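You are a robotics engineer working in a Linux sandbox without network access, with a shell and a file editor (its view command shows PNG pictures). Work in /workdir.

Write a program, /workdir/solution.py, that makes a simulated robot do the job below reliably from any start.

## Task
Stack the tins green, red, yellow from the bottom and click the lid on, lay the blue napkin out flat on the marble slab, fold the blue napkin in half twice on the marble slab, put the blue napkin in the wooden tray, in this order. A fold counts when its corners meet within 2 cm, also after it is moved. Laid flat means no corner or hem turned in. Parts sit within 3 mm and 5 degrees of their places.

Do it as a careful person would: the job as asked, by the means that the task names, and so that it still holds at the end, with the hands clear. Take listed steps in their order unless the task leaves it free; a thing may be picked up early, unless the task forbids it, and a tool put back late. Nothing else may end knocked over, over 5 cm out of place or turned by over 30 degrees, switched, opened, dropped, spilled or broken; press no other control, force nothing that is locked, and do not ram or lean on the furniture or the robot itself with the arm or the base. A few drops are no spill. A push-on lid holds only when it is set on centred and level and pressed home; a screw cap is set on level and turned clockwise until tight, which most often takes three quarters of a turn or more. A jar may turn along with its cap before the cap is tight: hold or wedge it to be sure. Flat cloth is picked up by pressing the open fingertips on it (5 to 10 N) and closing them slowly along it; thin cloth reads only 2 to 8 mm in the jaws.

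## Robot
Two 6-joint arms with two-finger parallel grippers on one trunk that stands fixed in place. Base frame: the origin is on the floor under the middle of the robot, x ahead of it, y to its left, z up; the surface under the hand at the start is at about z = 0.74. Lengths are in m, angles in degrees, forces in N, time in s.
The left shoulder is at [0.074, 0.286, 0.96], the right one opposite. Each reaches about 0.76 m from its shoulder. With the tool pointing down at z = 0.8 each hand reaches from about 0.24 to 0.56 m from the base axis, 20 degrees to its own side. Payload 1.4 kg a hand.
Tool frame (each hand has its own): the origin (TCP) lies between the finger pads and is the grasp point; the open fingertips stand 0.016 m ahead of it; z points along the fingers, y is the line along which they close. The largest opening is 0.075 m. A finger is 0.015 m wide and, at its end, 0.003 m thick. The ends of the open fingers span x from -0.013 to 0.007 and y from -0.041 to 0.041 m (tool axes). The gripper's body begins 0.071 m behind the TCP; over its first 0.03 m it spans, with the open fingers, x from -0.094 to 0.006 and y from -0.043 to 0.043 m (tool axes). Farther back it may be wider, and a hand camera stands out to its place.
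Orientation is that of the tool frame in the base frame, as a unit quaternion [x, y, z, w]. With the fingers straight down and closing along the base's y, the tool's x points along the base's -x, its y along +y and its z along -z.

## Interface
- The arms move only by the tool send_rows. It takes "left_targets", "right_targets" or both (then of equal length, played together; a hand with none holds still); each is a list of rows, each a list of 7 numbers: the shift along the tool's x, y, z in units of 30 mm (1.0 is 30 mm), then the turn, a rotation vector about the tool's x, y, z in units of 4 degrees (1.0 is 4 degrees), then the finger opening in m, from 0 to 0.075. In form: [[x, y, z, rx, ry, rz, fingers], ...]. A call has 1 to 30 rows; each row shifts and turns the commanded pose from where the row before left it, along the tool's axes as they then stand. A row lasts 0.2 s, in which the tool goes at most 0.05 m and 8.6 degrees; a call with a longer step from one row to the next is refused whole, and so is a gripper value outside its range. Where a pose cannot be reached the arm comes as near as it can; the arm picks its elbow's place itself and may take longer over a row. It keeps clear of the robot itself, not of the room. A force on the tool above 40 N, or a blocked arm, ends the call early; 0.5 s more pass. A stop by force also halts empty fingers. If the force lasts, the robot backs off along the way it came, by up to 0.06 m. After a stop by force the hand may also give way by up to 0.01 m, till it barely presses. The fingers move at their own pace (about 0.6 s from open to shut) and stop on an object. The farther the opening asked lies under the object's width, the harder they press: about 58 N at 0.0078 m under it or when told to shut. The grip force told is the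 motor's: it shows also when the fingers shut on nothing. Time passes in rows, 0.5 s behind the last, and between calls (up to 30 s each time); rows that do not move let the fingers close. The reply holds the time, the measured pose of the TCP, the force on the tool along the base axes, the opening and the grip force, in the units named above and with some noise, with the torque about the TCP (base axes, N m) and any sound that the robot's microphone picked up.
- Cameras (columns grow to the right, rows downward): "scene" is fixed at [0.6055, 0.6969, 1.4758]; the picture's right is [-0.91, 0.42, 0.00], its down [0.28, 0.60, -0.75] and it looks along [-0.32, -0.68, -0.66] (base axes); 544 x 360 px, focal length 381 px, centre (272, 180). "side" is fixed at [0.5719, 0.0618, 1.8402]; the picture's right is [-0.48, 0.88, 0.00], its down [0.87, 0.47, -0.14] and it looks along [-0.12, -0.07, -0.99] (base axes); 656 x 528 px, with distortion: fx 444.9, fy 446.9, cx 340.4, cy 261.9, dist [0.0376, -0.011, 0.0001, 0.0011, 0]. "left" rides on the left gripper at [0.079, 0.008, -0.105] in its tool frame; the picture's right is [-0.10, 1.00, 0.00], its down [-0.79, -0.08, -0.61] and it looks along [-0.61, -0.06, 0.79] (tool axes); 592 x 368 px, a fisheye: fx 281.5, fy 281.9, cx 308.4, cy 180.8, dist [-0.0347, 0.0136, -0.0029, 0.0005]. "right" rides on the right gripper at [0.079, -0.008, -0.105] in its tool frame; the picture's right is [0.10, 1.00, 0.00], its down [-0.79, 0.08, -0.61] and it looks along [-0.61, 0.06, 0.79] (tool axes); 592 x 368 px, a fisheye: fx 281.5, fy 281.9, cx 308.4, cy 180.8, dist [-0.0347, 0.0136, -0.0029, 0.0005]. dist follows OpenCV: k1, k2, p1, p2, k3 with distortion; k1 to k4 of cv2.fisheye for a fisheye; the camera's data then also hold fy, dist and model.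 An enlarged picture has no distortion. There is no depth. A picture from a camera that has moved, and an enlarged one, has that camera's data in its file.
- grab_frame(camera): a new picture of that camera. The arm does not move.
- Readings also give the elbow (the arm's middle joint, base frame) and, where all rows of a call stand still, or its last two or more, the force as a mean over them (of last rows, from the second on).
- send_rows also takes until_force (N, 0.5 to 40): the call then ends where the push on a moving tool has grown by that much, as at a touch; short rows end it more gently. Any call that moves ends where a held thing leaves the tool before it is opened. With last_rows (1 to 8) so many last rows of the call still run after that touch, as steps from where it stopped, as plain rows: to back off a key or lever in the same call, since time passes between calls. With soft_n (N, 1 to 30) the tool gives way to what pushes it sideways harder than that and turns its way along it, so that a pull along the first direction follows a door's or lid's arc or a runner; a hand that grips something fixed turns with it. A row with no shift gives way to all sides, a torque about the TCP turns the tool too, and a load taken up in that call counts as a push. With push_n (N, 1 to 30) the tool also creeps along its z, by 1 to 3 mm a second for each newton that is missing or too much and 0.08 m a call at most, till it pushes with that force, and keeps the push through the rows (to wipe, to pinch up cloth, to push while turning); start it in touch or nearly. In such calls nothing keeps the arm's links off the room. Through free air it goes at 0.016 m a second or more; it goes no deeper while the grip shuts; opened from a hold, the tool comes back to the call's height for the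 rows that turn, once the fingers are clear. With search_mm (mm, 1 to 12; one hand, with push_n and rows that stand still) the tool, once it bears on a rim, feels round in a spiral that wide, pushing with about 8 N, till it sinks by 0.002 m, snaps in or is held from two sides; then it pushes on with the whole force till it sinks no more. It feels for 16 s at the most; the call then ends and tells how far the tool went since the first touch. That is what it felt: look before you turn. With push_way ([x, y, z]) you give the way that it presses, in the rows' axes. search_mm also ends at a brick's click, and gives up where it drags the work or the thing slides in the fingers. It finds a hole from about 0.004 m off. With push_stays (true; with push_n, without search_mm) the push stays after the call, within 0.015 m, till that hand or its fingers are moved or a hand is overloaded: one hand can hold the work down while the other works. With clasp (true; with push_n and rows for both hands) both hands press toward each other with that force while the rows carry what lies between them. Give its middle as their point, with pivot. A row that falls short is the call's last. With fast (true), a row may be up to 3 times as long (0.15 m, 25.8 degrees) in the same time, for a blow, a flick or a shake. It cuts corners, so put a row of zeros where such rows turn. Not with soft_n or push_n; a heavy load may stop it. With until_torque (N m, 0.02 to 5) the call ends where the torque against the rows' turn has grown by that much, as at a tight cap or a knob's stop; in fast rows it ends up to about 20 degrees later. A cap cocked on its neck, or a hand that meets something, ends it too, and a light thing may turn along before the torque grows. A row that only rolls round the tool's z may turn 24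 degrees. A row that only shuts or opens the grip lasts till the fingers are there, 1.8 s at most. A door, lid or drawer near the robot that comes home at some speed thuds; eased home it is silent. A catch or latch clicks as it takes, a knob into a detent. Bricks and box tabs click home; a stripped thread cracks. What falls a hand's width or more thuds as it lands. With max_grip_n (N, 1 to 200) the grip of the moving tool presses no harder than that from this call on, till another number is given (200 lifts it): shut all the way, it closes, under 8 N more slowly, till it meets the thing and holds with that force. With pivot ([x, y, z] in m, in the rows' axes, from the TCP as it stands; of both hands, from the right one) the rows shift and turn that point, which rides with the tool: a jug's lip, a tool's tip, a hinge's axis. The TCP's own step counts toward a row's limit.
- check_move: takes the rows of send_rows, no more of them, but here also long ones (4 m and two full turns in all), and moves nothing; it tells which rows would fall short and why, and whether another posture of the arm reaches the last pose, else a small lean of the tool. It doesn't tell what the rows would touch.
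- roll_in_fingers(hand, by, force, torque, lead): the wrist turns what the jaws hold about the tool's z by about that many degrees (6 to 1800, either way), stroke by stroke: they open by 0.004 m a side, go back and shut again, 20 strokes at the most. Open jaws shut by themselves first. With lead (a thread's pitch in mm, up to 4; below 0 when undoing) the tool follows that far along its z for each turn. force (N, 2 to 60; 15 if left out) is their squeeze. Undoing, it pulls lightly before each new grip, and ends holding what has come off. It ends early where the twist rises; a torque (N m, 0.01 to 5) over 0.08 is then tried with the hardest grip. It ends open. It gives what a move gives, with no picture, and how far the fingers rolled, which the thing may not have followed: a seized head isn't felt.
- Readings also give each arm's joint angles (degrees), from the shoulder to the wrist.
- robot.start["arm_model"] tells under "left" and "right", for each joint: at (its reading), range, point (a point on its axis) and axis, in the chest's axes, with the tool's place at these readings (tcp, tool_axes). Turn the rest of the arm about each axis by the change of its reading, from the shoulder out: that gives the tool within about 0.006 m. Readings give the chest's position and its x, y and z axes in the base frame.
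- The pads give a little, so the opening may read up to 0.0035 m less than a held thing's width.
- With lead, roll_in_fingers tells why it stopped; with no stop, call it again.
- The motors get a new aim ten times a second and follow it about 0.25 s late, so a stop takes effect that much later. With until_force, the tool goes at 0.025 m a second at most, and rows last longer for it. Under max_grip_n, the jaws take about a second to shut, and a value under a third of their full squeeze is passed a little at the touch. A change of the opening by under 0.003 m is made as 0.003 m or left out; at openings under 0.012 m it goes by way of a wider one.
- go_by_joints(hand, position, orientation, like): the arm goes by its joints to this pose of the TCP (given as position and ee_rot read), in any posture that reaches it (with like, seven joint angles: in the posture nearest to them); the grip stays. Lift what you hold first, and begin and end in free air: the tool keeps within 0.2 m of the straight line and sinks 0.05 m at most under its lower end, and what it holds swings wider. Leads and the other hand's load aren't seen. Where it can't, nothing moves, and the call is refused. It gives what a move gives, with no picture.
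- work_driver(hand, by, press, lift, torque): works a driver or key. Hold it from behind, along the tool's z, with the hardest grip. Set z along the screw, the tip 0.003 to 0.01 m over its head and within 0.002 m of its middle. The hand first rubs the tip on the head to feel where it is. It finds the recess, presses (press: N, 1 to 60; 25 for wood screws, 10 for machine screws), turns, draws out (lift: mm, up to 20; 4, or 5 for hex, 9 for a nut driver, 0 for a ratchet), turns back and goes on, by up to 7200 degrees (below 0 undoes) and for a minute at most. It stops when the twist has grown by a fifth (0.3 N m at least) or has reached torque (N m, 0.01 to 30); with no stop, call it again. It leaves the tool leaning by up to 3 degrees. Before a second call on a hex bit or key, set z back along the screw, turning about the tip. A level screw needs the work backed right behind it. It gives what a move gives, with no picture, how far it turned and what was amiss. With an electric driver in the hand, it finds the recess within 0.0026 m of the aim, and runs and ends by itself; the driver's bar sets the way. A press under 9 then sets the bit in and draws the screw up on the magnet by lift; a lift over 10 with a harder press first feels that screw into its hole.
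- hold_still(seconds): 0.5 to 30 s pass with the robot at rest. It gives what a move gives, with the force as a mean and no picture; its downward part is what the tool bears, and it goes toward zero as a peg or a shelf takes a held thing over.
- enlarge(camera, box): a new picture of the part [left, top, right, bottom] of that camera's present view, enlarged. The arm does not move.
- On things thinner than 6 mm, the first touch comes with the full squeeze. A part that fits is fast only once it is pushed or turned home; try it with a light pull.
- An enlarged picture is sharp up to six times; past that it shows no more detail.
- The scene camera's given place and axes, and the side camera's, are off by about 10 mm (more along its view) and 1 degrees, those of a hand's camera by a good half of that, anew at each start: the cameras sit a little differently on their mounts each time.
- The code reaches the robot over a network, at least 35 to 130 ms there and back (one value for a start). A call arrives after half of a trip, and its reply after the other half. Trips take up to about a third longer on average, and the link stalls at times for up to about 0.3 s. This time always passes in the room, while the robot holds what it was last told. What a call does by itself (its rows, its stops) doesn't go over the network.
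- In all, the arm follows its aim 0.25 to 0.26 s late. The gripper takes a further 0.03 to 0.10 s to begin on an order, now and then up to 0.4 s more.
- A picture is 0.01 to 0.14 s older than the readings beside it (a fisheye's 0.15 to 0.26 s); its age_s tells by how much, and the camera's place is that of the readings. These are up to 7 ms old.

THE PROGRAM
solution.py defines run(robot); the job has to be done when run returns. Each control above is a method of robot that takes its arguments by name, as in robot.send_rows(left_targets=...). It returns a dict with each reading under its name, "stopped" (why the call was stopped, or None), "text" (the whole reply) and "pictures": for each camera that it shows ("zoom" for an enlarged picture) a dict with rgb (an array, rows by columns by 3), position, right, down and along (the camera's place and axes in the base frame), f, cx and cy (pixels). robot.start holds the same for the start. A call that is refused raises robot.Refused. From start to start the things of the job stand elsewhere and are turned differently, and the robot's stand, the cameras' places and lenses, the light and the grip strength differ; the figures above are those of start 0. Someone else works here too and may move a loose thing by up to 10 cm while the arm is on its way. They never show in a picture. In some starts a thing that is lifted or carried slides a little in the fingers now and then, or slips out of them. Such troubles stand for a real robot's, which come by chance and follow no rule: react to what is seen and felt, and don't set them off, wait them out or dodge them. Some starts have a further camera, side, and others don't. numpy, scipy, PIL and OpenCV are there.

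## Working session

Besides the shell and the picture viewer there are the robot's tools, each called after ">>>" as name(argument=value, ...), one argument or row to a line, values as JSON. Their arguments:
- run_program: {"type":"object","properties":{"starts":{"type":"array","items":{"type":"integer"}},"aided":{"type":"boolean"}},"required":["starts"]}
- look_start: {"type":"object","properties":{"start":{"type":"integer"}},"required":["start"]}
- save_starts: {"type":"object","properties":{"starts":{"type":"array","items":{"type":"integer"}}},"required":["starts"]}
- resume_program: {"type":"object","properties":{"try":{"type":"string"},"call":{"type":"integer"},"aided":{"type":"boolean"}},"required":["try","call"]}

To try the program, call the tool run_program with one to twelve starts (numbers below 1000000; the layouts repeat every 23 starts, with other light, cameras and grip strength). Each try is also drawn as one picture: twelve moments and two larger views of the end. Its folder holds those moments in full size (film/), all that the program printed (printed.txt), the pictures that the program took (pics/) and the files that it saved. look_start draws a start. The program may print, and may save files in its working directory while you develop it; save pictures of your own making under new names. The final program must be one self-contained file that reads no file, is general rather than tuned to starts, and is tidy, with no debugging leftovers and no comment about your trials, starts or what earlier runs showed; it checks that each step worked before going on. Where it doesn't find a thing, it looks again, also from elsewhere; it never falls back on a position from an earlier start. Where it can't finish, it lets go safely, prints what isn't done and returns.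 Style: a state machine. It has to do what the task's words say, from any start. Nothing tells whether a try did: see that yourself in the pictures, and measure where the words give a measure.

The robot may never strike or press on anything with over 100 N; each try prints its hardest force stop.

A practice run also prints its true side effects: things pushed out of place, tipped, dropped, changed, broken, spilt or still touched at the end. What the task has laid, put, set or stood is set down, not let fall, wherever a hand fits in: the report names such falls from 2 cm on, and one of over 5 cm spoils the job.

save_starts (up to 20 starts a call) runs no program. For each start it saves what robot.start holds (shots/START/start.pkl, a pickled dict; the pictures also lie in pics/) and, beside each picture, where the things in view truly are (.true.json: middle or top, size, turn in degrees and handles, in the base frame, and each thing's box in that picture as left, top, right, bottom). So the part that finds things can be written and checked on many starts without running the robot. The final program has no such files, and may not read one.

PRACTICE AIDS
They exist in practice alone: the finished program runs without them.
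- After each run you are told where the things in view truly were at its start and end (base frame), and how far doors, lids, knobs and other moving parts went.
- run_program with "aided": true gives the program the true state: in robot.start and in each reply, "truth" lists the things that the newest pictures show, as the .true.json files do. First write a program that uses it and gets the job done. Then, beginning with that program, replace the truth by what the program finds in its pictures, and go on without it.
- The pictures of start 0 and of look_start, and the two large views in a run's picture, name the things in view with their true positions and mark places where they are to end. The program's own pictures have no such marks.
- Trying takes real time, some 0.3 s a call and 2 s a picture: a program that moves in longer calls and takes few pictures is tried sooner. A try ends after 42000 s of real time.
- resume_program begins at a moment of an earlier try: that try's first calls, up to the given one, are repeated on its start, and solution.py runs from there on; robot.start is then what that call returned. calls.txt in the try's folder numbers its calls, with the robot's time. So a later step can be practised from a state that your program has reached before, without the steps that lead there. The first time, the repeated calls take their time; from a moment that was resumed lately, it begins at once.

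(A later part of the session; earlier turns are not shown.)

```bash
cd /workdir && cat src/a_geometry.py src/b3_napkin.py; cat dev/kin.py exp/common.py exp/loop.py
```

```text
"""Stacks and closes a tiffin, then spreads a napkin, folds it twice and puts it in the tray.

Everything is measured with the hand cameras. The marble slab serves as the target against
which the arms are calibrated, and as the reference in every later picture.
"""
import collections
import contextlib
import functools
import itertools
from dataclasses import dataclass

import cv2
import numpy as np
from scipy import ndimage
from scipy.optimize import least_squares
from scipy.spatial.distance import cdist
from scipy.spatial.transform import Rotation

HANDS = ("left", "right")
AHEAD, LEFT, UP = np.eye(3)
FINGERS_DOWN = np.diag([-1.0, 1.0, -1.0])

TABLE_HEIGHT = 0.74
SLAB_SIDE, SLAB_THICKNESS = 0.37, 0.01
MARBLE_TINT = np.array([1.06, 1.0, 0.87])

# A tin is placed by the middle line of its bead, the lid by its outer edge.
RIM_RADIUS, RIM_HEIGHT, BEAD_RADIUS = 0.0428, 0.0445, 0.00175
LID_RADIUS, LID_HEIGHT, KNOB_HEIGHT = 0.045, 0.0065, 0.0215
TIN_PITCH, LID_PITCH = 0.04, 0.002
SCAN_STEP = 0.00025

NAPKIN_SIDE, FOLD_TOLERANCE = 0.31, 0.013
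TRAY_SIDE, TRAY_WALL, TRAY_FLOOR, TRAY_HEIGHT = 0.215, 0.005, 0.005, 0.022

JAW_OPEN = 0.075
TIP_AHEAD = 0.016
JOINT_STIFFNESS = np.array([75.0, 75.0, 75.0, 10.0, 10.0, 10.0])


class Setback(Exception):
    """A step did not work out; the job may look again and retry."""


# ---------------------------------------------------------------- geometry

def norm(v):
    return np.linalg.norm(v, axis=-1)


def unit(v):
    v = np.asarray(v, float)
    return v / np.maximum(norm(v), 1e-12)[..., None]


def turn(rotvec):
    rotvec = np.array(rotvec, float)
    return Rotation.from_rotvec(rotvec.reshape(-1, 3)).as_matrix().reshape(rotvec.shape + (3,))


def rotvec_of(matrix):
    return Rotation.from_matrix(matrix).as_rotvec()


def turn_onto(a, b):
    """The smallest rotation that takes direction a to direction b."""
    a, b = unit(a), unit(b)
    axis = np.cross(a, b)
    return turn(unit(axis) * np.arctan2(norm(axis), a @ b))


def pose(axes, origin):
    origin = np.asarray(origin, float)
    result = np.zeros(np.broadcast_shapes(np.shape(axes)[:-2], origin.shape[:-1]) + (4, 4))
    result[..., :3, :3], result[..., :3, 3], result[..., 3, 3] = axes, origin, 1
    return result


def small_pose(six):
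    return pose(turn(six[3:6]), six[:3])


def inverse(frame):
    back = np.swapaxes(frame[..., :3, :3], -1, -2)
    return pose(back, -(back @ frame[..., :3, 3:])[..., 0])


def apply(frame, points):
    """Points given in a frame, in its parent's axes; a stack of frames gives a stack of point lists."""
    origin = frame[:3, 3] if frame.ndim == 2 else frame[..., None, :3, 3]
    return np.asarray(points, float) @ np.swapaxes(frame[..., :3, :3], -1, -2) + origin


def shifted(frame, shift):
    return pose(frame[..., :3, :3], frame[..., :3, 3] + shift)


def blend(a, b, shares):
    shares = np.asarray(shares)[..., None]
    axes = a[:3, :3] @ turn(shares * rotvec_of(a[:3, :3].T @ b[:3, :3]))
    return pose(axes, a[:3, 3] + shares * (b[:3, 3] - a[:3, 3]))


def gap(a, b):
    """Distance (m) and angle (degrees) between two poses."""
    step = inverse(a) @ b
    return norm(step[..., :3, 3]), np.degrees(norm(rotvec_of(step[..., :3, :3])))


def at_height(xy, z):
    xy = np.asarray(xy, float)[..., :2]
    return np.concatenate([xy, np.broadcast_to(z, xy.shape[:-1])[..., None]], axis=-1)


def level(v):
    return at_height(v, 0.0)


def heading(angle):
    return np.stack([np.cos(angle), np.sin(angle), np.zeros_like(angle, float)], axis=-1)


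def bearing(v):
    return np.arctan2(v[..., 1], v[..., 0])


def wrap(angle, period=2 * np.pi):
    return (angle + period / 2) % period - period / 2


def yawed(angle):
    return turn(np.asarray(angle)[..., None] * UP)


def ring(centre, radius, count=12):
    return centre + radius * heading(np.arange(count) * 2 * np.pi / count)


def disc(centre, radius):
    return np.concatenate([ring(centre, radius), ring(centre, 0.6 * radius, 8), ring(centre, 0.25 * radius, 4)])


def combinations(*ranges):
    return [axis.ravel() for axis in np.meshgrid(*ranges, indexing="ij")]


def hand_pose(tip, yaw, tilt, towards=None):
    """Fingers down at tip, the camera facing yaw, then tilted to point towards a bearing (yaw if none)."""
    axis = np.cross(heading(yaw if towards is None else towards), UP)
    return pose(turn(axis * np.asarray(tilt)[..., None]) @ yawed(yaw) @ FINGERS_DOWN, tip)


@dataclass
class Square:
    """A level square, given by the middle of its top."""
    centre: np.ndarray
    yaw: float
    side: float

    def outward(self, index):
        return heading(self.yaw + np.asarray(index) * np.pi / 2)

    def outline(self, per_side=1):
        sides, shares = combinations(np.arange(4), np.linspace(-1, 1, per_side, endpoint=False))
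        return self.centre + self.side / 2 * (self.outward(sides) + shares[:, None] * self.outward(sides + 1))

    def beyond(self, points):
        """How far points lie outside of the square, seen from above."""
        return np.abs((points - self.centre) @ self.outward([0, 1]).T).max(-1) - self.side / 2


# ---------------------------------------------------------------- arm kinematics

class Chain:
    """One arm up to the point between its fingertips: a turret, three parallel hinges, a yaw and a roll."""

    def __init__(self, model, chest):
        used = [i for i, axis in enumerate(model["axis"]) if norm(axis) > 0.5]
        self.home = np.radians(model["at"])[used]
        self.limits = np.radians(model["range"])[used]
        self.points = apply(chest, model["point"])[used]
        self.axes = unit(np.array(model["axis"])[used] @ chest[:3, :3].T)
        tool_axes = turn(rotvec_of(np.array(model["tool_axes"]).T))
        self.tool = chest @ pose(tool_axes, model["tcp"] + TIP_AHEAD * tool_axes[:, 2])
        self.foot = self.points[0]
        along = np.linalg.lstsq(np.c_[self.axes[4], -self.axes[5]], self.points[5] - self.points[4], rcond=None)[0]
        self.points[4] = self.points[5] = self.points[5] + along[1] * self.axes[5]
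        self.wrist_in_tool = apply(inverse(self.tool), self.points[5])
        outward = unit(np.cross(self.axes[1], UP))
        outward *= np.sign(outward @ (self.points[3] - self.foot))
        flat = np.c_[(self.points - self.foot) @ outward, self.points[:, 2]]
        self.shoulder = flat[1]
        self.lengths = norm(np.diff(flat[1:5], axis=0))
        hinge, last_link = np.cross(outward, UP), unit(self.points[4] - self.points[3])
        natural = [UP, hinge, hinge, hinge, np.cross(last_link, hinge), self.tool[:3, 2]]
        self.signs = np.sign(np.sum(self.axes * natural, axis=1))
        self.zero = self.home - self.signs * self._natural_angles(self.tool)[0]

    def links(self, angles):
        """The motion of each link from its home place."""
        turns = turn(self.axes * (angles - self.home)[..., None])
        steps = pose(turns, self.points - (turns @ self.points[..., None])[..., 0])
        return np.stack(list(itertools.accumulate(np.moveaxis(steps, -3, 0), np.matmul)), axis=-3)

    def forward(self, angles):
        return self.links(angles)[..., 5, :, :] @ self.tool

    def joints(self, angles):
        """A point on each joint's axis, and the axes."""
        links = self.links(angles)
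        turns = links[..., :3, :3]
        return (turns @ self.points[..., None])[..., 0] + links[..., :3, 3], (turns @ self.axes[..., None])[..., 0]

    def torques(self, angles, point, force):
        """The joint torques that exert a force at a point of the hand."""
        points, axes = self.joints(angles)
        return np.sum(np.cross(point[..., None, :] - points, force) * axes, -1)

    def _natural_angles(self, tool):
        x_axis, z_axis = tool[..., :3, 0], tool[..., :3, 2]
        wrist = tool[..., :3, :3] @ self.wrist_in_tool + tool[..., :3, 3]
        swing = bearing(wrist - self.foot)
        outward = heading(swing)
        hinge = np.cross(outward, UP)
        pitch = np.arctan2(z_axis[..., 2], np.sum(z_axis * outward, -1))
        yaw = np.arcsin(np.clip(np.sum(z_axis * hinge, -1), -1, 1))
        yaw_axis = unit(np.cross(z_axis, hinge))
        roll = np.arctan2(np.sum(np.cross(yaw_axis, x_axis) * z_axis, -1), np.sum(yaw_axis * x_axis, -1))
        upper, fore, last = self.lengths
        reach = norm((wrist - self.foot)[..., :2]) - last * np.cos(pitch) - self.shoulder[0]
        rise = wrist[..., 2] - last * np.sin(pitch) - self.shoulder[1]
        cosine = (reach ** 2 + rise ** 2 - upper ** 2 - fore ** 2) / (2 * upper * fore)
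        bend = -np.arccos(np.clip(cosine, -1, 1))
        lift = np.arctan2(rise, reach) - np.arctan2(fore * np.sin(bend), upper + fore * np.cos(bend))
        return np.stack([swing, lift, bend, wrap(pitch - lift - bend), yaw, roll], -1), cosine

    def solve(self, tool):
        """Joint angles for tool poses, and the degrees left to the nearest limit or to a straight elbow."""
        natural, cosine = self._natural_angles(tool)
        angles = self.zero + self.signs * natural
        room = np.minimum(angles - self.limits[:, 0], self.limits[:, 1] - angles).min(-1)
        elbow_room = -natural[..., 2] - np.radians(12) - 3 * np.maximum(cosine - 1, 0)
        return angles, np.degrees(np.minimum(room, elbow_room))


# ---------------------------------------------------------------- seeing the napkin and the tray

def looks_like_tray(rgb):
    red, green, blue = np.moveaxis(rgb, -1, 0)
    return (green - blue < 0.49 * (red - blue)) & (red > 1.25 * blue) & (green > 0.42 * red) & (red > 40)


def find_tray(view, around):
    """The tray's place near a point, on that level, and how well a reddish square fits there."""
    plan = Plan(around, 0.3, 0.002)
    rgb = view.sample(plan.points)
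    napkin = morph(blueness(rgb) > 0.16, cv2.MORPH_CLOSE, 8)
    votes = np.where(looks_like_tray(rgb) | napkin, 1.0 - 0.3 * napkin, -1.0 * (looks_like_wood(rgb) | looks_like_marble(rgb)))
    return best_square(plan, votes * view.shows(plan.points), TRAY_SIDE)


def blueness(rgb):
    return np.log((rgb[..., 2] + 12) / (rgb[..., 0] + 12))


def morph(mask, operation, radius):
    kernel = cv2.getStructuringElement(cv2.MORPH_ELLIPSE, (2 * radius + 1, 2 * radius + 1))
    return cv2.morphologyEx(mask.astype(np.uint8), operation, kernel) > 0


def weave_of(blue, mask):
    """The local direction of the check, as complex numbers with four times its bearing."""
    down, across = np.gradient(cv2.GaussianBlur(blue.astype(np.float32), (0, 0), 2))
    weights = np.hypot(down, across) * morph(mask, cv2.MORPH_ERODE, 4)
    angles = 4 * np.arctan2(down, across)
    real, imaginary, total = (cv2.GaussianBlur(weights * part, (0, 0), 14) for part in (np.cos(angles), np.sin(angles), 1))
    return (real + 1j * imaginary) / (total + 1e-4)


def fit_line(points, start, end, doubt=0.02):
    """Shifts the ends of a stretch sideways, by about doubt at most, onto the line that most of the points follow."""
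    along = unit(level(end - start))
    across = np.cross(UP, along)
    shares = (points - start) @ along / norm(level(end - start))
    shifts = consensus(np.c_[1 - shares, shares], (points - start) @ across, np.ones(len(points)), np.full(2, doubt), 0.003)
    return np.array([start, end]) + shifts[:, None] * across


def legs_of(corners):
    """For each corner of a four-sided figure, the directions of its sides: lengthwise, then across."""
    return unit(corners[[[1, 3], [0, 2], [3, 1], [2, 0]]] - corners[:, None])


class Cloth:
    """The napkin's silhouette on a plan with millimetre cells, pieced together from views."""

    def __init__(self, plan, views):
        self.plan, self.views = plan, views
        shown, blue, stripes = np.zeros((3, *plan.points.shape[:2]), bool)
        for view in views:
            rgb, fresh = view.sample(plan.points), view.shows(plan.points) & ~shown
            tint = cv2.GaussianBlur(blueness(rgb), (0, 0), 1)
            blue |= morph(fresh & (tint > 0.16) & (rgb[..., 2] > rgb[..., 0] + 14), cv2.MORPH_OPEN, 1)
            stripes |= fresh & (tint > -0.115) & (rgb[..., 0] < view.glare)
            shown |= fresh
        stripes = morph(stripes & morph(blue, cv2.MORPH_DILATE, 9), cv2.MORPH_OPEN, 2)
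        labels, _ = ndimage.label(ndimage.binary_fill_holes(morph(blue | stripes, cv2.MORPH_CLOSE, 9)))
        self.mask = mask = (labels > 0) & (labels == np.bincount(labels.ravel(), blue.ravel()).argmax())
        self.share = mask.sum() * (plan.cell / NAPKIN_SIDE) ** 2
        if self.share < 0.03:
            raise Setback("the napkin is not in sight")
        self.centre = plan.points[mask].mean(0)
        self.hidden = plan.points[morph(mask, cv2.MORPH_DILATE, 12) & ~shown][::40]
        columns, rows = cv2.findContours(mask.astype(np.uint8), cv2.RETR_EXTERNAL, cv2.CHAIN_APPROX_NONE)[0][0][::3, 0].T
        border, weave = plan.points[rows, columns], weave_of(blue, mask)[rows, columns]
        inward = unit(np.cross(np.roll(border, -6, 0) - np.roll(border, 6, 0), UP))
        behind, ahead = (unit(level(np.roll(border, steps, 0) - border)) for steps in (12, -12))
        hemness, *leg_fits = (np.real(weave * np.exp(-4j * bearing(way))) for way in (inward, behind, ahead))
        cornerness = np.maximum(np.min(leg_fits, axis=0), 0) * np.cross(behind, ahead)[:, 2]
        in_view = morph(shown, cv2.MORPH_ERODE, 6)[rows, columns]
        if in_view.sum() < 20:
            raise Setback("the napkin's edge is not in sight")
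        self.outline, self.inward, self.hemness, self.cornerness = (part[in_view] for part in (border, inward, hemness, cornerness))

    def near_hem(self):
        """The right and left end of the longest straight hem that faces the robot."""
        facing = (self.inward[:, 0] > 0.6) & (self.hemness > 0.2)
        if facing.sum() >= 20:
            points = self.outline[facing]
            start, end = fit_line(points, *(np.median(points, 0) + [[0, -0.15, 0], [0, 0.15, 0]]), 0.08)
            along = unit(end - start)
            places, offsets = np.array([along, np.cross(along, UP)]) @ (self.outline - start).T
            hem = places[facing & (np.abs(offsets) < 0.012) & (np.abs(self.inward @ along) < 0.4)]
            if len(hem) >= 20:
                places = places[(np.abs(offsets) < 0.015) & (places > hem.min() - 0.025) & (places < hem.max() + 0.025)]
                return start + np.array([[places.min()], [places.max()]]) * along
        return np.array([self.centre, self.centre])

    def box(self):
        """The corners of the smallest rectangle round the outline: near right, far right, far left, near left."""
        box = self.plan.place(cv2.boxPoints(cv2.minAreaRect(self.plan.cells(self.outline).astype(np.float32))))
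        return at_height(box[np.argsort(bearing(box - box.mean(0)))], self.centre[2])

    def corners(self):
        """The corners of the best four-sided figure, in the same order."""
        lines = []
        for start, end in zip(self.box, np.roll(self.box, -1, 0)):
            inward = np.cross(UP, unit(end - start))
            points = self.outline[(self.inward @ inward > 0.8) & ((self.outline - start) @ inward < 0.05)]
            lines.append(np.cross(*at_height(fit_line(points, start, end), 1.0)))
        crossings = np.cross(np.roll(lines, 1, 0), lines)
        crossings = at_height(crossings / crossings[:, 2:], self.centre[2])
        return np.array([self.sharpen(*corner) for corner in zip(crossings, legs_of(crossings))])

    def sharpen(self, corner, legs):
        """Moves a corner to where the stretches of the outline next to it would meet."""
        for _ in range(2):
            places = ((self.outline - corner) @ np.linalg.pinv(legs)).T
            beside = (np.abs(places) < 0.015) & (np.abs(places[::-1] - 0.025) < 0.011)
            corner = corner + (np.array([np.median(np.r_[off[near], 0]) for off, near in zip(places, beside)]) + 0.0007) @ legs
        return corner

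    def gaps(self, points):
        """How far points lie from the outline."""
        return cdist(points[:, :2], self.outline[:, :2]).min(1)


class Swatch:
    """The look of the napkin at one of its corners, by which that corner is found again."""

    def __init__(self, views, corner, legs):
        self.tints = self.sample(views, corner, legs, -15, 48)

    @staticmethod
    def sample(views, corner, legs, first, last):
        """The tints on a millimetre grid along a corner's legs."""
        points = corner + np.dstack(np.meshgrid(*[np.arange(first, last) / 1000] * 2)) @ legs
        tints = np.select([view.shows(points) for view in views], [blueness(view.sample(points)) for view in views])
        return cv2.GaussianBlur(np.clip(tints, -0.18, 0.3).astype(np.float32), (0, 0), 1.5)

    def find(self, views, guess, legs, reach, margin):
        """The corner's place within reach (mm) of a guess, and how well it fits; margin (mm) is the bare ground round it."""
        area = self.sample(views, guess, legs, -margin - reach, 48 + reach)
        fits = cv2.matchTemplate(area, self.tints[15 - margin:, 15 - margin:], cv2.TM_CCOEFF_NORMED)
        _, fit, _, cell = cv2.minMaxLoc(fits)
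        return guess + (np.array(cell) - reach) / 1000 @ legs, fit
from lib import *
mm=lambda x:(np.array(x)*1e3).round().astype(int).tolist()
desc=lambda p:f"{np.degrees(bearing(-(turn_onto(p[:3, 2], -UP) @ p[:3, 0]))):.0f}/{p[:2,2].round(1)}"
import lib
for k in 'log close_up checkpoint fixed relc'.split(): setattr(lib,k,lambda *a,**k:None)
lib.PP=dict(slant=0.9,a=0.021,b=0.021); lib.mm=mm; lib.truec=lambda r:np.zeros((4,3)); lib.JOB=[None]
def _send(rig,tracks,jaws=None):
    for a,t in tracks.items():
        a.aim=a.angles=np.array(t[-1]); a.jaw=np.ravel((jaws or {}).get(a,a.jaw))[-1]; a.opening=max(a.jaw,0.002)
Rig.send=_send
class FC:
    def __init__(s,c): s.corners=s.box=c; s.centre=c.mean(0); s.share=norm(c[1]-c[0])*norm(c[2]-c[1])/0.31**2
def rect(c,d,w,yaw): return FC(c+np.array([[-d,-w,0],[d,-w,0],[d,w,0],[-d,w,0]])/2@yawed(yaw).T)
def setup(s):
    rig,T=fake(s); n=Napkin(rig); t=T.get('wooden tray',dict(centre=rig.slab.centre+[0.1,0.32,0],yaw=0)); rig.tray=Square(at_height(t['centre'],0.762),np.radians(wrap(t['yaw'] if 'yaw' in t else t['turn'],90)),TRAY_SIDE)
    for a in rig.arms: a.angles=a.aim=a.solve(rig.rest_pose(a))[0]
    n.observe=lambda *a:None; n.find_corner=lambda *a:0; n.swatches=[0]*4
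    return rig,n,n.hands
mm=lambda x:(np.array(x)*1e3).round().astype(int).tolist()
def runno(): return int(os.getcwd().split('/runs/')[1][:3])
def truec(rig):
    sl=rig.slab; return sl.centre+(np.array(tru('blue napkin')['own_corners'])-SPY.truth['marble slab']['top'])@yawed(sl.yaw).T
def spread4(tag=''):
    if 'blue napkin' not in SPY.truth: return
    c=np.array(tru('blue napkin')['own_corners']); d=cdist(c,c)[np.triu_indices(4,1)]; log('SPREAD',tag,mm(d[d<0.15]),mm(c-[0,0,0.75]),'top',mm(tru('blue napkin')['top_z']-0.75))
MOMENTS={}
def moment(run,ck,call=None):
    for l in open(f'/workdir/runs/{run}/calls.txt'):
        if l.split()[0]==str(call or ck): MOMENTS[float(l.split()[1])]=(run,ck,call or ck)
def moment2(run,ck,run2,call):
    for l in open(f'/workdir/runs/{run2}/calls.txt'):
        if l.split()[0]==str(call): MOMENTS[float(l.split()[1])]=(run,ck,call)
def auto(f):
    global run
    def run(robot):
        k=min(MOMENTS,key=lambda k:abs(k-robot.start['time'])); job=quick(robot,*MOMENTS[k]); log('FROM',MOMENTS[k]); job.__dict__.setdefault('leeway',1.0)
        try: f(job,job.rig,job.napkin)
        except Exception: log(traceback.format_exc())
        log('END')
STOP=(); ONCE=True
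def main(job):
    while job.state!='done' and job.visits[job.state]<30 and job.state not in STOP:
        s=job.state; job.visits[s]+=1; job.step()
        if s in('fold_once','fold_twice','put_away'):
            fixed('scene',job.napkin.cloth.centre,0.14 if s=='fold_once' else 0.1,s); spread4(s)
            if ONCE and (s=='put_away' and job.state!='find_napkin' or not job.folds and job.state!='find_napkin'): break
def onward(job,rig,n): job.state='find_napkin'; main(job)
def relc(rig,tag,ref=2):
    c=truec(rig); d=cdist(c,c).max(); log('REL',tag,mm(c-at_height(c[ref],rig.slab.centre[2])),'max3',mm(d),'max2',mm(cdist(c[:,:2],c[:,:2]).max()),'ref',mm(c[ref,:2]),'top',mm(tru('blue napkin')['top_z']-0.75))
_rel=ClothHands.release
def _rel2(h,arms): arms=list(arms); log('  release at',[round(a.opening*1e3,1) for a in arms]); _rel(h,arms)
ClothHands.release=_rel2
def rec(tag,rig,**k):
    if 'blue napkin' in SPY.truth: pickle.dump(dict(tag=tag,n=SPY.n,true=truec(rig),top=tru('blue napkin')['top_z'],tips={a.name:a.pose for a in rig.arms},jaws={a.name:a.opening for a in rig.arms},**k),open('rec.pkl','ab'))
def _around(name):
    f=getattr(Napkin,name)
    def g(n):
        rec('before '+name,n.rig,est=n.cloth.corners); r=f(n); rec('after '+name,n.rig,est=n.cloth.corners,box=n.cloth.box,r=r); log('  RESULT',name,r and round(r*1e3)); return r
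    setattr(Napkin,name,g)
for _n in('fold_once','fold_twice','line_up','put_away'): _around(_n)
_wrap(Napkin,'worst_flaw',lambda n,r:log('  flaw',mm(r[0]-n.cloth.centre)[:2],r[1].round(1)[:2],mm(r[2])))
JAM=0.0075; PP=dict(slant=0.9,a=0.021,b=0.021)
_wrap(Rig,'set_jaws',lambda rig,r,o:max(o.values())==0 and JOB[0].napkin.hands.holders and log('  shut',[round(a.opening*1e3,1) for a in o]))
_wrap(ClothHands,'pinch',lambda h,*a:rec('pinched',h.rig)); _wrap(ClothHands,'gather',lambda h,*a:rec('pinched',h.rig))
_wrap(Swatch,'find',lambda s,r,views,guess,legs,*a:rec('find',JOB[0].rig,guess=guess,legs=legs,tints=s.tints,found=r,est=JOB[0].napkin.cloth.corners))
_wrap(Napkin,'put_away',lambda n,r:n.find_corner(n.swatches[2],1))
FOLD_TOLERANCE=np.inf; LIMIT=1e9; SOFT,HARD=4300,5500
def _carried(h,r,ways,*a,**k):
    if JOB[0].state in('fold_once','fold_twice'):
        fixed('scene',np.mean([a.tip for a in ways],0)-0.04*UP,0.16 if len(ways)>1 else 0.12,'carried'); rec('carried',h.rig)
_wrap(ClothHands,'carry',_carried)
def _shut(rig,r,o):
    if max(o.values())==0 and JOB[0].state in('fold_once','fold_twice'):
        for a in o: close_up(rig,a,0.07)
_wrap(Rig,'set_jaws',_shut)
def main(job):
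    rnd=np.random.default_rng(int(os.getcwd().split('start')[-1].split('/')[0])+1000*runno()); el=lambda:time.time()-SPY.t0; errors=0
    while job.state!='done' and el()<HARD+400*job.folds and errors<5 and job.visits['find_parts']<10:
        s=job.state; job.visits[s]+=1
        if s in('fold_once','fold_twice'):
            PP.update({k:float(rnd.choice(v)) for k,v in CHOICES.items()}); log('PP',PP); rec('PP',job.rig,pp=dict(PP))
        try:
            job.step()
            if s in('fold_once','fold_twice','put_away') and job.state!='find_napkin':
                fixed('scene',job.napkin.cloth.centre,0.14 if s=='fold_once' else 0.1,s); spread4(s)
                c=np.array(tru('blue napkin')['own_corners']); d=np.sort(cdist(c,c)[np.triu_indices(4,1)])
                if job.folds and (d[1]>0.022 if s=='fold_once' else s=='fold_twice' and el()<SOFT):
                    job.folds=0; job.state=job.next_for_napkin()
        except Exception: log(traceback.format_exc()); errors+=1; job.state='find_napkin'
CHOICES=dict(w1=[0.04,0.046],lean1=[0.6,1.05],drag1=[0.005,0.06],off2=[0,0.015],f2=[8,16],lift2=[0,0.003])
```

```bash
cd /workdir && ls runs | tail -45 | tr '\n' ' '; ls runs/170_start15; ls -la /tmp/*.py exp/ 2>/dev/null | head -40; cat dev/hooks.py dev/jobhooks.py dev/clothhooks.py | cut -c1-220
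```

```text
152_start15 153_start15 154_start15 155_start46 155_start48 155_start50 155_start51 155_start53 155_start55 155_start56 155_start57 155_start59 155_start62 155_start63 155_start64 156_start15 157_start15 158_start15 159_start15 160_start15 161_start15 162_start15 163_start15 164_start15 165_start15 166_start15 167_start15 168_start15 169_start15 170_start15 171_start15 172_start15 173_start15 174_start15 175_start15 176_start15 177_start15 178_start15 179_start15 180_start15 181_start15 182_start15 183_start15 184_start15 185_start15 calls.txt
film
film.png
log.txt
pics
printed.txt
rec.pkl
solution.py
v
-rw-r--r-- 1 agent agent   612 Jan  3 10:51 /tmp/a.py
-rw-r--r-- 1 agent agent   844 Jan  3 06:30 /tmp/b.py
-rw-r--r-- 1 agent agent  5575 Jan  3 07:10 /tmp/b2_old.py
-rw-r--r-- 1 agent agent   339 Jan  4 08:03 /tmp/e.py
-rw-r--r-- 1 agent agent 11677 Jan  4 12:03 /tmp/e1.py
-rw-r--r-- 1 agent agent  1650 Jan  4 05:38 /tmp/e2.py
-rw-r--r-- 1 agent agent  5028 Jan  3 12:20 /tmp/e3.py
-rw-r--r-- 1 agent agent  3376 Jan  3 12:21 /tmp/e4.py
-rw-r--r-- 1 agent agent  3312 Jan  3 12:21 /tmp/e5.py
-rw-r--r-- 1 agent agent   387 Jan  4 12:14 /tmp/t.py
-rw-r--r-- 1 agent agent   471 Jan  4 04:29 /tmp/t1.py
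-rw-r--r-- 1 agent agent  1058 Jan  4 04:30 /tmp/t2.py

exp/:
total 228
drwxr-xr-x  2 agent agent 4096 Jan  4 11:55 .
drwxr-xr-x 11 agent agent 4096 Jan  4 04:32 ..
-rw-r--r--  1 agent agent 1406 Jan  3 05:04 c1.py
-rw-r--r--  1 agent agent  650 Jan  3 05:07 c2.py
-rw-r--r--  1 agent agent 1181 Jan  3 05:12 c3.py
-rw-r--r--  1 agent agent 1051 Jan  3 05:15 c4.py
-rw-r--r--  1 agent agent 1670 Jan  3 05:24 cal3.py
-rw-r--r--  1 agent agent 1826 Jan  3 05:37 cal4.py
-rw-r--r--  1 agent agent 1422 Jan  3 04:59 calib.py
-rw-r--r--  1 agent agent 3284 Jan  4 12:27 common.py
-rw-r--r--  1 agent agent 2819 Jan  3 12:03 common2.py
-rw-r--r--  1 agent agent 3829 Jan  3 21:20 common3.py
-rw-r--r--  1 agent agent 3866 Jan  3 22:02 common4.py
-rw-r--r--  1 agent agent  504 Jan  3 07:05 d1.py
-rw-r--r--  1 agent agent 1586 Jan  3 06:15 d2.py
-rw-r--r--  1 agent agent 1308 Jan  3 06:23 d3.py
-rw-r--r--  1 agent agent 1345 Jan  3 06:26 d4.py
-rw-r--r--  1 agent agent  652 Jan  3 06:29 d5.py
-rw-r--r--  1 agent agent 1417 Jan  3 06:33 d6.py
-rw-r--r--  1 agent agent  447 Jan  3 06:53 d7.py
-rw-r--r--  1 agent agent 1676 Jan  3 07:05 d8.py
-rw-r--r--  1 agent agent 1546 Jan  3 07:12 e1.py
-rw-r--r--  1 agent agent  164 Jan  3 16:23 f1.py
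-rw-r--r--  1 agent agent 1390 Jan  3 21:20 f2.py
-rw-r--r--  1 agent agent   85 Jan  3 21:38 f3.py


# ================================================================ DEV HOOKS
import pickle, time, os, traceback, copy
np.set_printoptions(precision=4, suppress=True, linewidth=180)
_lf = open('log.txt', 'a') if '/runs/' in os.getcwd() else None
class Spy:
    def __init__(s, robot, n=0):
        s._r=robot; s.n=n; s.start=robot.start; s.Refused=robot.Refused; s.truth={}; s.t=robot.start.get('time',0); s.see(robot.start); s.t0=time.time(); print(time.strftime('%H:%M:%S'),file=_lf)
    def see(s,r):
        for t in r.get('truth') or []: s.truth[t['name']]=t
        s.t=r.get('time',s.t); s.last=r
    def __getattr__(s, name):
        f=getattr(s._r,name)
        def call(**k):
            s.n+=1
            try: r=f(**k)
            except s.Refused as e: log('  REFUSED',name,e); raise
            s.see(r)
            extra=[l for l in r['text'].splitlines() if not l.startswith(('time','left_','right_','chest','taken','stops so far')) and 'f, cx' not in l and 'joints allow' not in l]
            if extra or r['stopped']: log('  REPLY',name,r['stopped'],extra,r.get('left_joint angles'),r.get('right_joint angles'))
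            return r
        return call
SPY=None; SHOTS=[]
def log(*a): print(f'[{SPY.n} {SPY.t:.0f}s {time.time()-SPY.t0:.0f}r]' if SPY else '',*a,file=_lf,flush=True)
def keep(view,tag='',**k):
    v=copy.copy(view); v.rgb=view.rgb.clip(0,255).astype(np.uint8)
    os.makedirs('v',exist_ok=True); pickle.dump(dict(view=v.__dict__,tag=tag,n=SPY.n,truth=copy.deepcopy(SPY.truth),**k),open(f'v/{SPY.n:04d}.pkl','wb'))
def _wrap(cls,name,after):
    f=getattr(cls,name)
    def g(self,*a,**k):
        r=f(self,*a,**k); after(self,r,*a,**k); return r
    setattr(cls,name,g)
_keep=lambda rig,v,arm,*a,**k: keep(v,arm.name,hand=arm.pose,opening=arm.opening,slab=rig.slab.__dict__)
_wrap(Rig,'snapshot',_keep); _wrap(Rig,'look',_keep)
_FIX={}
def fixed(cam,c,r,tag=''):
    if cam not in _FIX: _FIX[cam]=View(SPY.grab_frame(camera=cam)['pictures'][cam])
    v=_FIX[cam]; px=v.project(np.array(c)+r*np.r_[np.eye(3),-np.eye(3)])
    box=np.clip(np.r_[px.min(0),px.max(0)],0,np.r_[v.size,v.size]).round().astype(int).tolist()
    try: keep(View(SPY.enlarge(camera=cam,box=box)['pictures']['zoom']),cam+' '+str(tag))
    except SPY.Refused as e: log('refused',e)
def tru(n): return [t for k,t in SPY.truth.items() if n in k][0]
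def rel(a,b):
    try: return ((np.array(tru(a)['centre'])-tru(b)['centre'])*1e3).round(1),tru(a)['tilt']
    except Exception: return ''
def _cg(t,v): h=t.held; log('  grip',t.load,(t.grip[:3,3]*1e3).round(1),'tilt',np.degrees(h[:2,2]).round(1),'open',t.carrier.opening)
_wrap(Tiffin,'check_grip',_cg)
_wrap(Tiffin,'plan',lambda t,r,n:log('PLAN',n,r[0].name,r[2]))
_wrap(Tiffin,'aim_at_stack',lambda t,r:log('  aimed',rel(t.load,t.stack[-1]),((t.held[:3,3]-t.places[t.stack[-1]])*1e3).round(1)))
_wrap(Tiffin,'refind',lambda t,r,a,n:log('  refind',n,r[:3,3],np.degrees(r[:2,2]).round(1)))
Job.report=lambda j,e:log('SETBACK',j.state,repr(e),[f.name for f in traceback.extract_tb(e.__traceback__) if f.name!='g'][1:])
def checkpoint(job):
    r=job.rig.robot; job.rig.robot=None; os.makedirs('ck',exist_ok=True)
    class P(pickle.Pickler):
        def persistent_id(s,o): return o.__name__ if isinstance(o,type) and globals().get(o.__name__) is o and o.__module__==Job.__module__ else None
    with open(f'ck/{SPY.n:04d}.pkl','wb') as f: P(f).dump((job,SPY.truth))
    job.rig.robot=r
def restore(robot,run,n):
    global SPY
    class U(pickle.Unpickler):
        def persistent_load(s,name): return globals()[name]
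    job,truth=U(open(f'/workdir/runs/{run}/ck/{n:04d}.pkl','rb')).load()
    SPY=job.rig.robot=Spy(robot,n); SPY.truth={**truth,**SPY.truth}
    return job
_wrap(Job,'step',lambda j,r:(log('STATE ->',j.state),checkpoint(j)))
RESUME=None
def main(job): job.run()
def run(robot):
    global SPY
    if RESUME: job=restore(robot,*RESUME)
    else: SPY=Spy(robot); job=Job(SPY)
    try: main(job)
    except Exception: log(traceback.format_exc())
    log('END')
def quick(robot,run,n,base=0):
    job=restore(robot,run,n); SPY.n=base
    job.__dict__.setdefault('layings',1); job.__dict__.setdefault('remedies',0); job.napkin.__dict__.pop('lane',None); job.rig.__dict__.setdefault('tray',getattr(job.napkin,'tray',None)); job.folds=job.folds or 0; job.na
    for a in job.rig.arms: a.read(robot.start); a.aim=a.angles; a.jaw=a.opening if a.opening>0.008 else 0.0
    return job
def nap(tag=''):
    t=tru('blue napkin'); c=np.array(t['own_corners']); log('NAP',tag,(c*1e3).round().astype(int).tolist(),'open',t['lies_open'],'top',t['top_z'],'jaws',[round(SPY.last[h+'_opening']*1e3,1) for h in HANDS if h+'_opening'
def desc(p): return f"yaw {np.degrees(bearing(-(turn_onto(p[:3, 2], -UP) @ p[:3, 0]))):.0f} z {p[:3,2].round(2)}"
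def close_up(rig,arm,r=0.06): rig.snapshot(arm,ring(arm.tip,r))
def script(f,*ck):
    global run
    def run(robot):
        job=quick(robot,*ck)
        try: f(job,job.rig,ClothHands(job.rig))
        except Exception: log(traceback.format_exc())
        log('END')
LASTN={}
def _ci(c,r,plan,views): LASTN['views']=list(views)
_wrap(Cloth,'__init__',_ci)
def _dump():
    os.makedirs('n',exist_ok=True); pickle.dump(LASTN['d'],open(f"n/{LASTN['d']['n']:04d}.pkl",'wb'))
def _obs(n,r,centre,*a):
    c=n.cloth; im=np.zeros(c.plan.points.shape,np.uint8)
    for v in LASTN['views'][::-1]:
        s=v.shows(c.plan.points); im[s]=v.sample(c.plan.points).clip(0,255)[s]
    t=SPY.truth.get('blue napkin'); sl=n.rig.slab; tc=None
    if t: tc=sl.centre+(np.array(t['own_corners'])-SPY.truth['marble slab']['top'])@yawed(sl.yaw).T
    who=[f.name for f in traceback.extract_stack() if f.name not in('g','_obs')][-1]
    LASTN['d']=dict(n=SPY.n,who=who,im=cv2.imencode('.png',im)[1],centre=c.plan.points.mean((0,1)),c=c.centre,outline=c.outline,hem=c.near_hem(),true=tc,open=t and t['lies_open'],bites=[],slab=sl.__dict__); _dump()
    log('  seen',who,len(LASTN['views']),'share',round(c.share,2),'hem',norm(np.diff(c.near_hem(),axis=0)).round(3),'open',t and t['lies_open'])
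_wrap(Napkin,'observe',_obs)
_pinch=ClothHands.pinch
def _pn(h,bites,*a):
    if 'd' in LASTN: LASTN['d']['bites']+=[(b.edge,b.inward) for b in bites.values()]; _dump()
    try: _pinch(h,bites,*a)
    finally: log('  drawn',[(a.name,round(a.opening*1e3,1),mm(a.tip-b.middle),desc(a.pose)) for a,b in bites.items()])
ClothHands.pinch=_pn
_gather=ClothHands.gather
def _gn(h,bites,*a):
    try: _gather(h,bites,*a)
    finally: log('  drawn',[(a.name,round(a.opening*1e3,1),mm(a.tip-b.middle),desc(a.pose)) for a,b in bites.items()])
ClothHands.gather=_gn
FILM=False
_follow=Rig.follow
def _fo(rig,routes,pace=0.03):
    r=np.array(list(routes.values())[0])
    if FILM and traceback.extract_stack()[-2].name=='carry' and r[:,2,3].max()>1.0:
        j=r[:,2,3].argmax()+1; _follow(rig,{a:q[:j] for a,q in routes.items()},pace)
        fixed('scene',np.mean([a.tip for a in routes],0)-0.16*UP,0.21,'hang'); routes={a:q[j:] for a,q in routes.items()}
    _follow(rig,routes,pace)
Rig.follow=_fo
Cloth.__getstate__=lambda c:{**c.__dict__,'views':[]}
Plan.__getstate__=lambda p:{**p.__dict__,'points':p.points.astype(np.float32)}
def _shape(j,r,*a):
    c=j.napkin.cloth
    try:
        co=c.corners; sides=np.roll(co,-1,0)-co; m=lambda x:(np.array(x)*1e3).round().astype(int).tolist()
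        s=['sides',m(norm(sides)),'cg',m(c.gaps(co)),'eg',m(c.gaps((co+np.linspace(0.1,.9,12)[:,None,None]*sides).reshape(-1,3)).max())]
        if 'blue napkin' in SPY.truth: tc=np.array(tru('blue napkin')['own_corners']); s+=['true',m(norm(np.roll(tc,-1,0)-tc)),m(norm(tc[:2]-tc[2:])),tru('blue napkin')['lies_open']]
        log('  SHAPE',j.state,'->',r,*s)
        if j.folds and 'blue napkin' in SPY.truth: nap()
    except Exception as e: log('  SHAPE',e)
_wrap(Job,'next_for_napkin',_shape)
def _sw(s,r,views,guess,legs,reach,margin):
    e=''
    if 'blue napkin' in SPY.truth: c=truec(JOB[0].rig); d=c-r[0]; e=mm(d[norm(d)<0.06])
    log('  swatch','top' if not margin else 'low','shift',mm(r[0]-guess)[:2],'fit',round(r[1],2),'true-found',e)
_wrap(Swatch,'find',_sw)
JOB=[None]
_step=Job.step
def _st(j): JOB[0]=j; _step(j)
Job.step=_st
LIMIT=2400
def _lim(j,r):
    if time.time()-SPY.t0>LIMIT and not j.folds: raise TimeoutError('dev limit')
_wrap(Job,'step',_lim)
```

```bash
cd /workdir && for r in $(seq 156 181); do d=$(ls -d runs/${r}_*); echo "== $d $(grep -c . $d/log.txt) $(grep FROM $d/log.txt | cut -c1-70)"; grep -E "REL|SPREAD" $d/log.txt | tail -1 | cut -c1-200; done
```

```text
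== runs/156_start15 12 [329 457s 0r] FROM ('140_start15', 329, 329)
[360 498s 90r] REL end [[-7, 21, 13], [-13, 4, 12], [0, 0, -2], [-5, 3, -4]] max3 27 max2 22 ref [442, 77] top 32
== runs/157_start15 12 [329 457s 0r] FROM ('140_start15', 329, 329)
[361 498s 100r] REL end [[-2, 3, -6], [-1, -5, -6], [0, 0, -9], [-5, 3, -9]] max3 9 max2 9 ref [442, 53] top 16
== runs/158_start15 7 [329 457s 0r] FROM ('140_start15', 329, 329)
[351 492s 83r] REL end [[-5, 18, 7], [-2, 6, 16], [0, 0, 3], [-5, 4, 2]] max3 19 max2 19 ref [386, 102] top 37
== runs/159_start15 7 [329 457s 0r] FROM ('140_start15', 329, 329)
[349 490s 72r] REL end [[-16, 17, 7], [-13, 17, 7], [0, 0, 2], [-5, 3, 1]] max3 24 max2 23 ref [399, 95] top 16
== runs/160_start15 19 [329 457s 0r] FROM ('140_start15', 329, 329)
[345 480s 59r] REL released [[-11, 27, 10], [3, -1, 12], [0, 0, 1], [-6, 2, 1]] max3 31 max2 31 ref [460, 135] top 23
== runs/161_start15 7 [329 457s 0r] FROM ('140_start15', 329, 329)
[351 492s 76r] REL end [[-16, 74, 5], [-18, -17, 2], [0, 0, 1], [-5, 3, 1]] max3 91 max2 91 ref [388, 106] top 26
== runs/162_start15 12 [329 457s 0r] FROM ('140_start15', 329, 329)
[370 531s 184r] REL released [[113, 51, 8], [4, 26, 15], [0, 0, 3], [0, 5, 2]] max3 124 max2 124 ref [253, 126] top 30
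== runs/163_start15 14 [329 457s 0r] FROM ('140_start15', 329, 329)
[378 533s 195r] REL released [[4, -24, 1], [9, -27, 1], [0, 0, 1], [-1, -23, 21]] max3 30 max2 28 ref [430, 375] top 28
== runs/164_start15 22 [342 481s 0r] FROM ('162_start15', 342, 342)
== runs/165_start15 13 [329 457s 0r] FROM ('140_start15', 329, 329)
[382 552s 274r] REL swept [[60, 1, 11], [44, 3, 12], [0, 0, 3], [3, 5, 2]] max3 61 max2 60 ref [241, 213] top 20
== runs/166_start15 21 [362 520s 0r] FROM ('165_start15', 340, 362)
[390 564s 133r] REL swept [[-7, 18, 4], [-8, 22, -1], [0, 0, -8], [3, 4, -9]] max3 24 max2 23 ref [193, 238] top 15
== runs/167_start15 16 [343 481s 0r] FROM ('163_start15', 343, 343)
[382 537s 155r] REL released [[-5, 5, 1], [0, 0, 1], [-4, -17, 11], [-10, -41, 5]] max3 46 max2 46 ref [425, 315] top 32
== runs/168_start15 21 [343 481s 0r] FROM ('163_start15', 343, 343)
[375 525s 108r] REL released [[-43, -20, 1], [26, 12, 6], [0, 0, 11], [-98, -16, 25]] max3 129 max2 127 ref [431, 178] top 35
== runs/169_start15 22 [343 481s 0r] FROM ('163_start15', 343, 343)
[382 542s 188r] REL released [[-15, -15, 1], [6, 22, 2], [0, 0, 1], [-1, 0, 1]] max3 43 max2 43 ref [422, 165] top 29
== runs/170_start15 17 [329 457s 0r] FROM ('140_start15', 329, 329)
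[354 497s 86r] REL released [[25, 9, 1], [-5, -50, -9], [0, 0, 23], [-25, 72, 1]] max3 124 max2 124 ref [379, 129] top 41
== runs/171_start15 21 [342 481s 0r] FROM ('162_start15', 342, 342)
== runs/172_start15 16 [342 481s 0r] FROM ('162_start15', 342, 342)
[364 524s 153r] REL released [[36, 29, 1], [34, 28, 1], [0, 0, 1], [17, 20, 1]] max3 46 max2 46 ref [407, 121] top 23
== runs/173_start15 21 [340 476s 0r] FROM ('165_start15', 340, 340)
== runs/174_start15 27 [343 481s 0r] FROM ('163_start15', 343, 343)
== runs/175_start15 23 [343 481s 0r] FROM ('163_start15', 343, 343)
== runs/176_start15 35 [343 481s 0r] FROM ('163_start15', 343, 343)
[426 607s 470r] REL half 0.1 0.015 [[0, 0, 1], [-50, 17, 0], [-49, 58, 164], [-59, 79, 159]] max3 186 max2 99 ref [503, 206] top 167
== runs/177_start15 21 [343 481s 0r] FROM ('163_start15', 343, 343)
[401 580s 340r] REL released [[19, 19, 1], [21, 36, 3], [0, 0, 1], [-2, -2, 1]] max3 44 max2 44 ref [390, 119] top 17
== runs/178_start15 16 [366 515s 0r] FROM ('177_start15', 366, 366)
[395 552s 162r] REL reverse [[0, 0, 1], [-8, 9, 1], [19, -170, 175], [16, -169, 174]] max3 251 max2 181 ref [409, 254] top 178
== runs/179_start15 9 [366 515s 0r] FROM ('177_start15', 366, 366)
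[388 545s 140r] REL slab [[0, 0, 3], [5, 12, 4], [22, 176, 184], [19, 177, 183]] max3 253 max2 178 ref [409, 114] top 184
== runs/180_start15 19 [329 457s 0r] FROM ('140_start15', 329, 329)
[371 518s 255r] REL released [[-8, -22, 1], [15, 5, 6], [0, 0, 2], [5, 18, 4]] max3 42 max2 42 ref [484, 142] top 23
== runs/181_start15 21 [329 457s 0r] FROM ('140_start15', 329, 329)
[378 540s 244r] REL released [[-4, 4, 1], [0, 0, 1], [-8, -9, 12], [-10, -12, 12]] max3 20 max2 17 ref [436, 337] top 17
```

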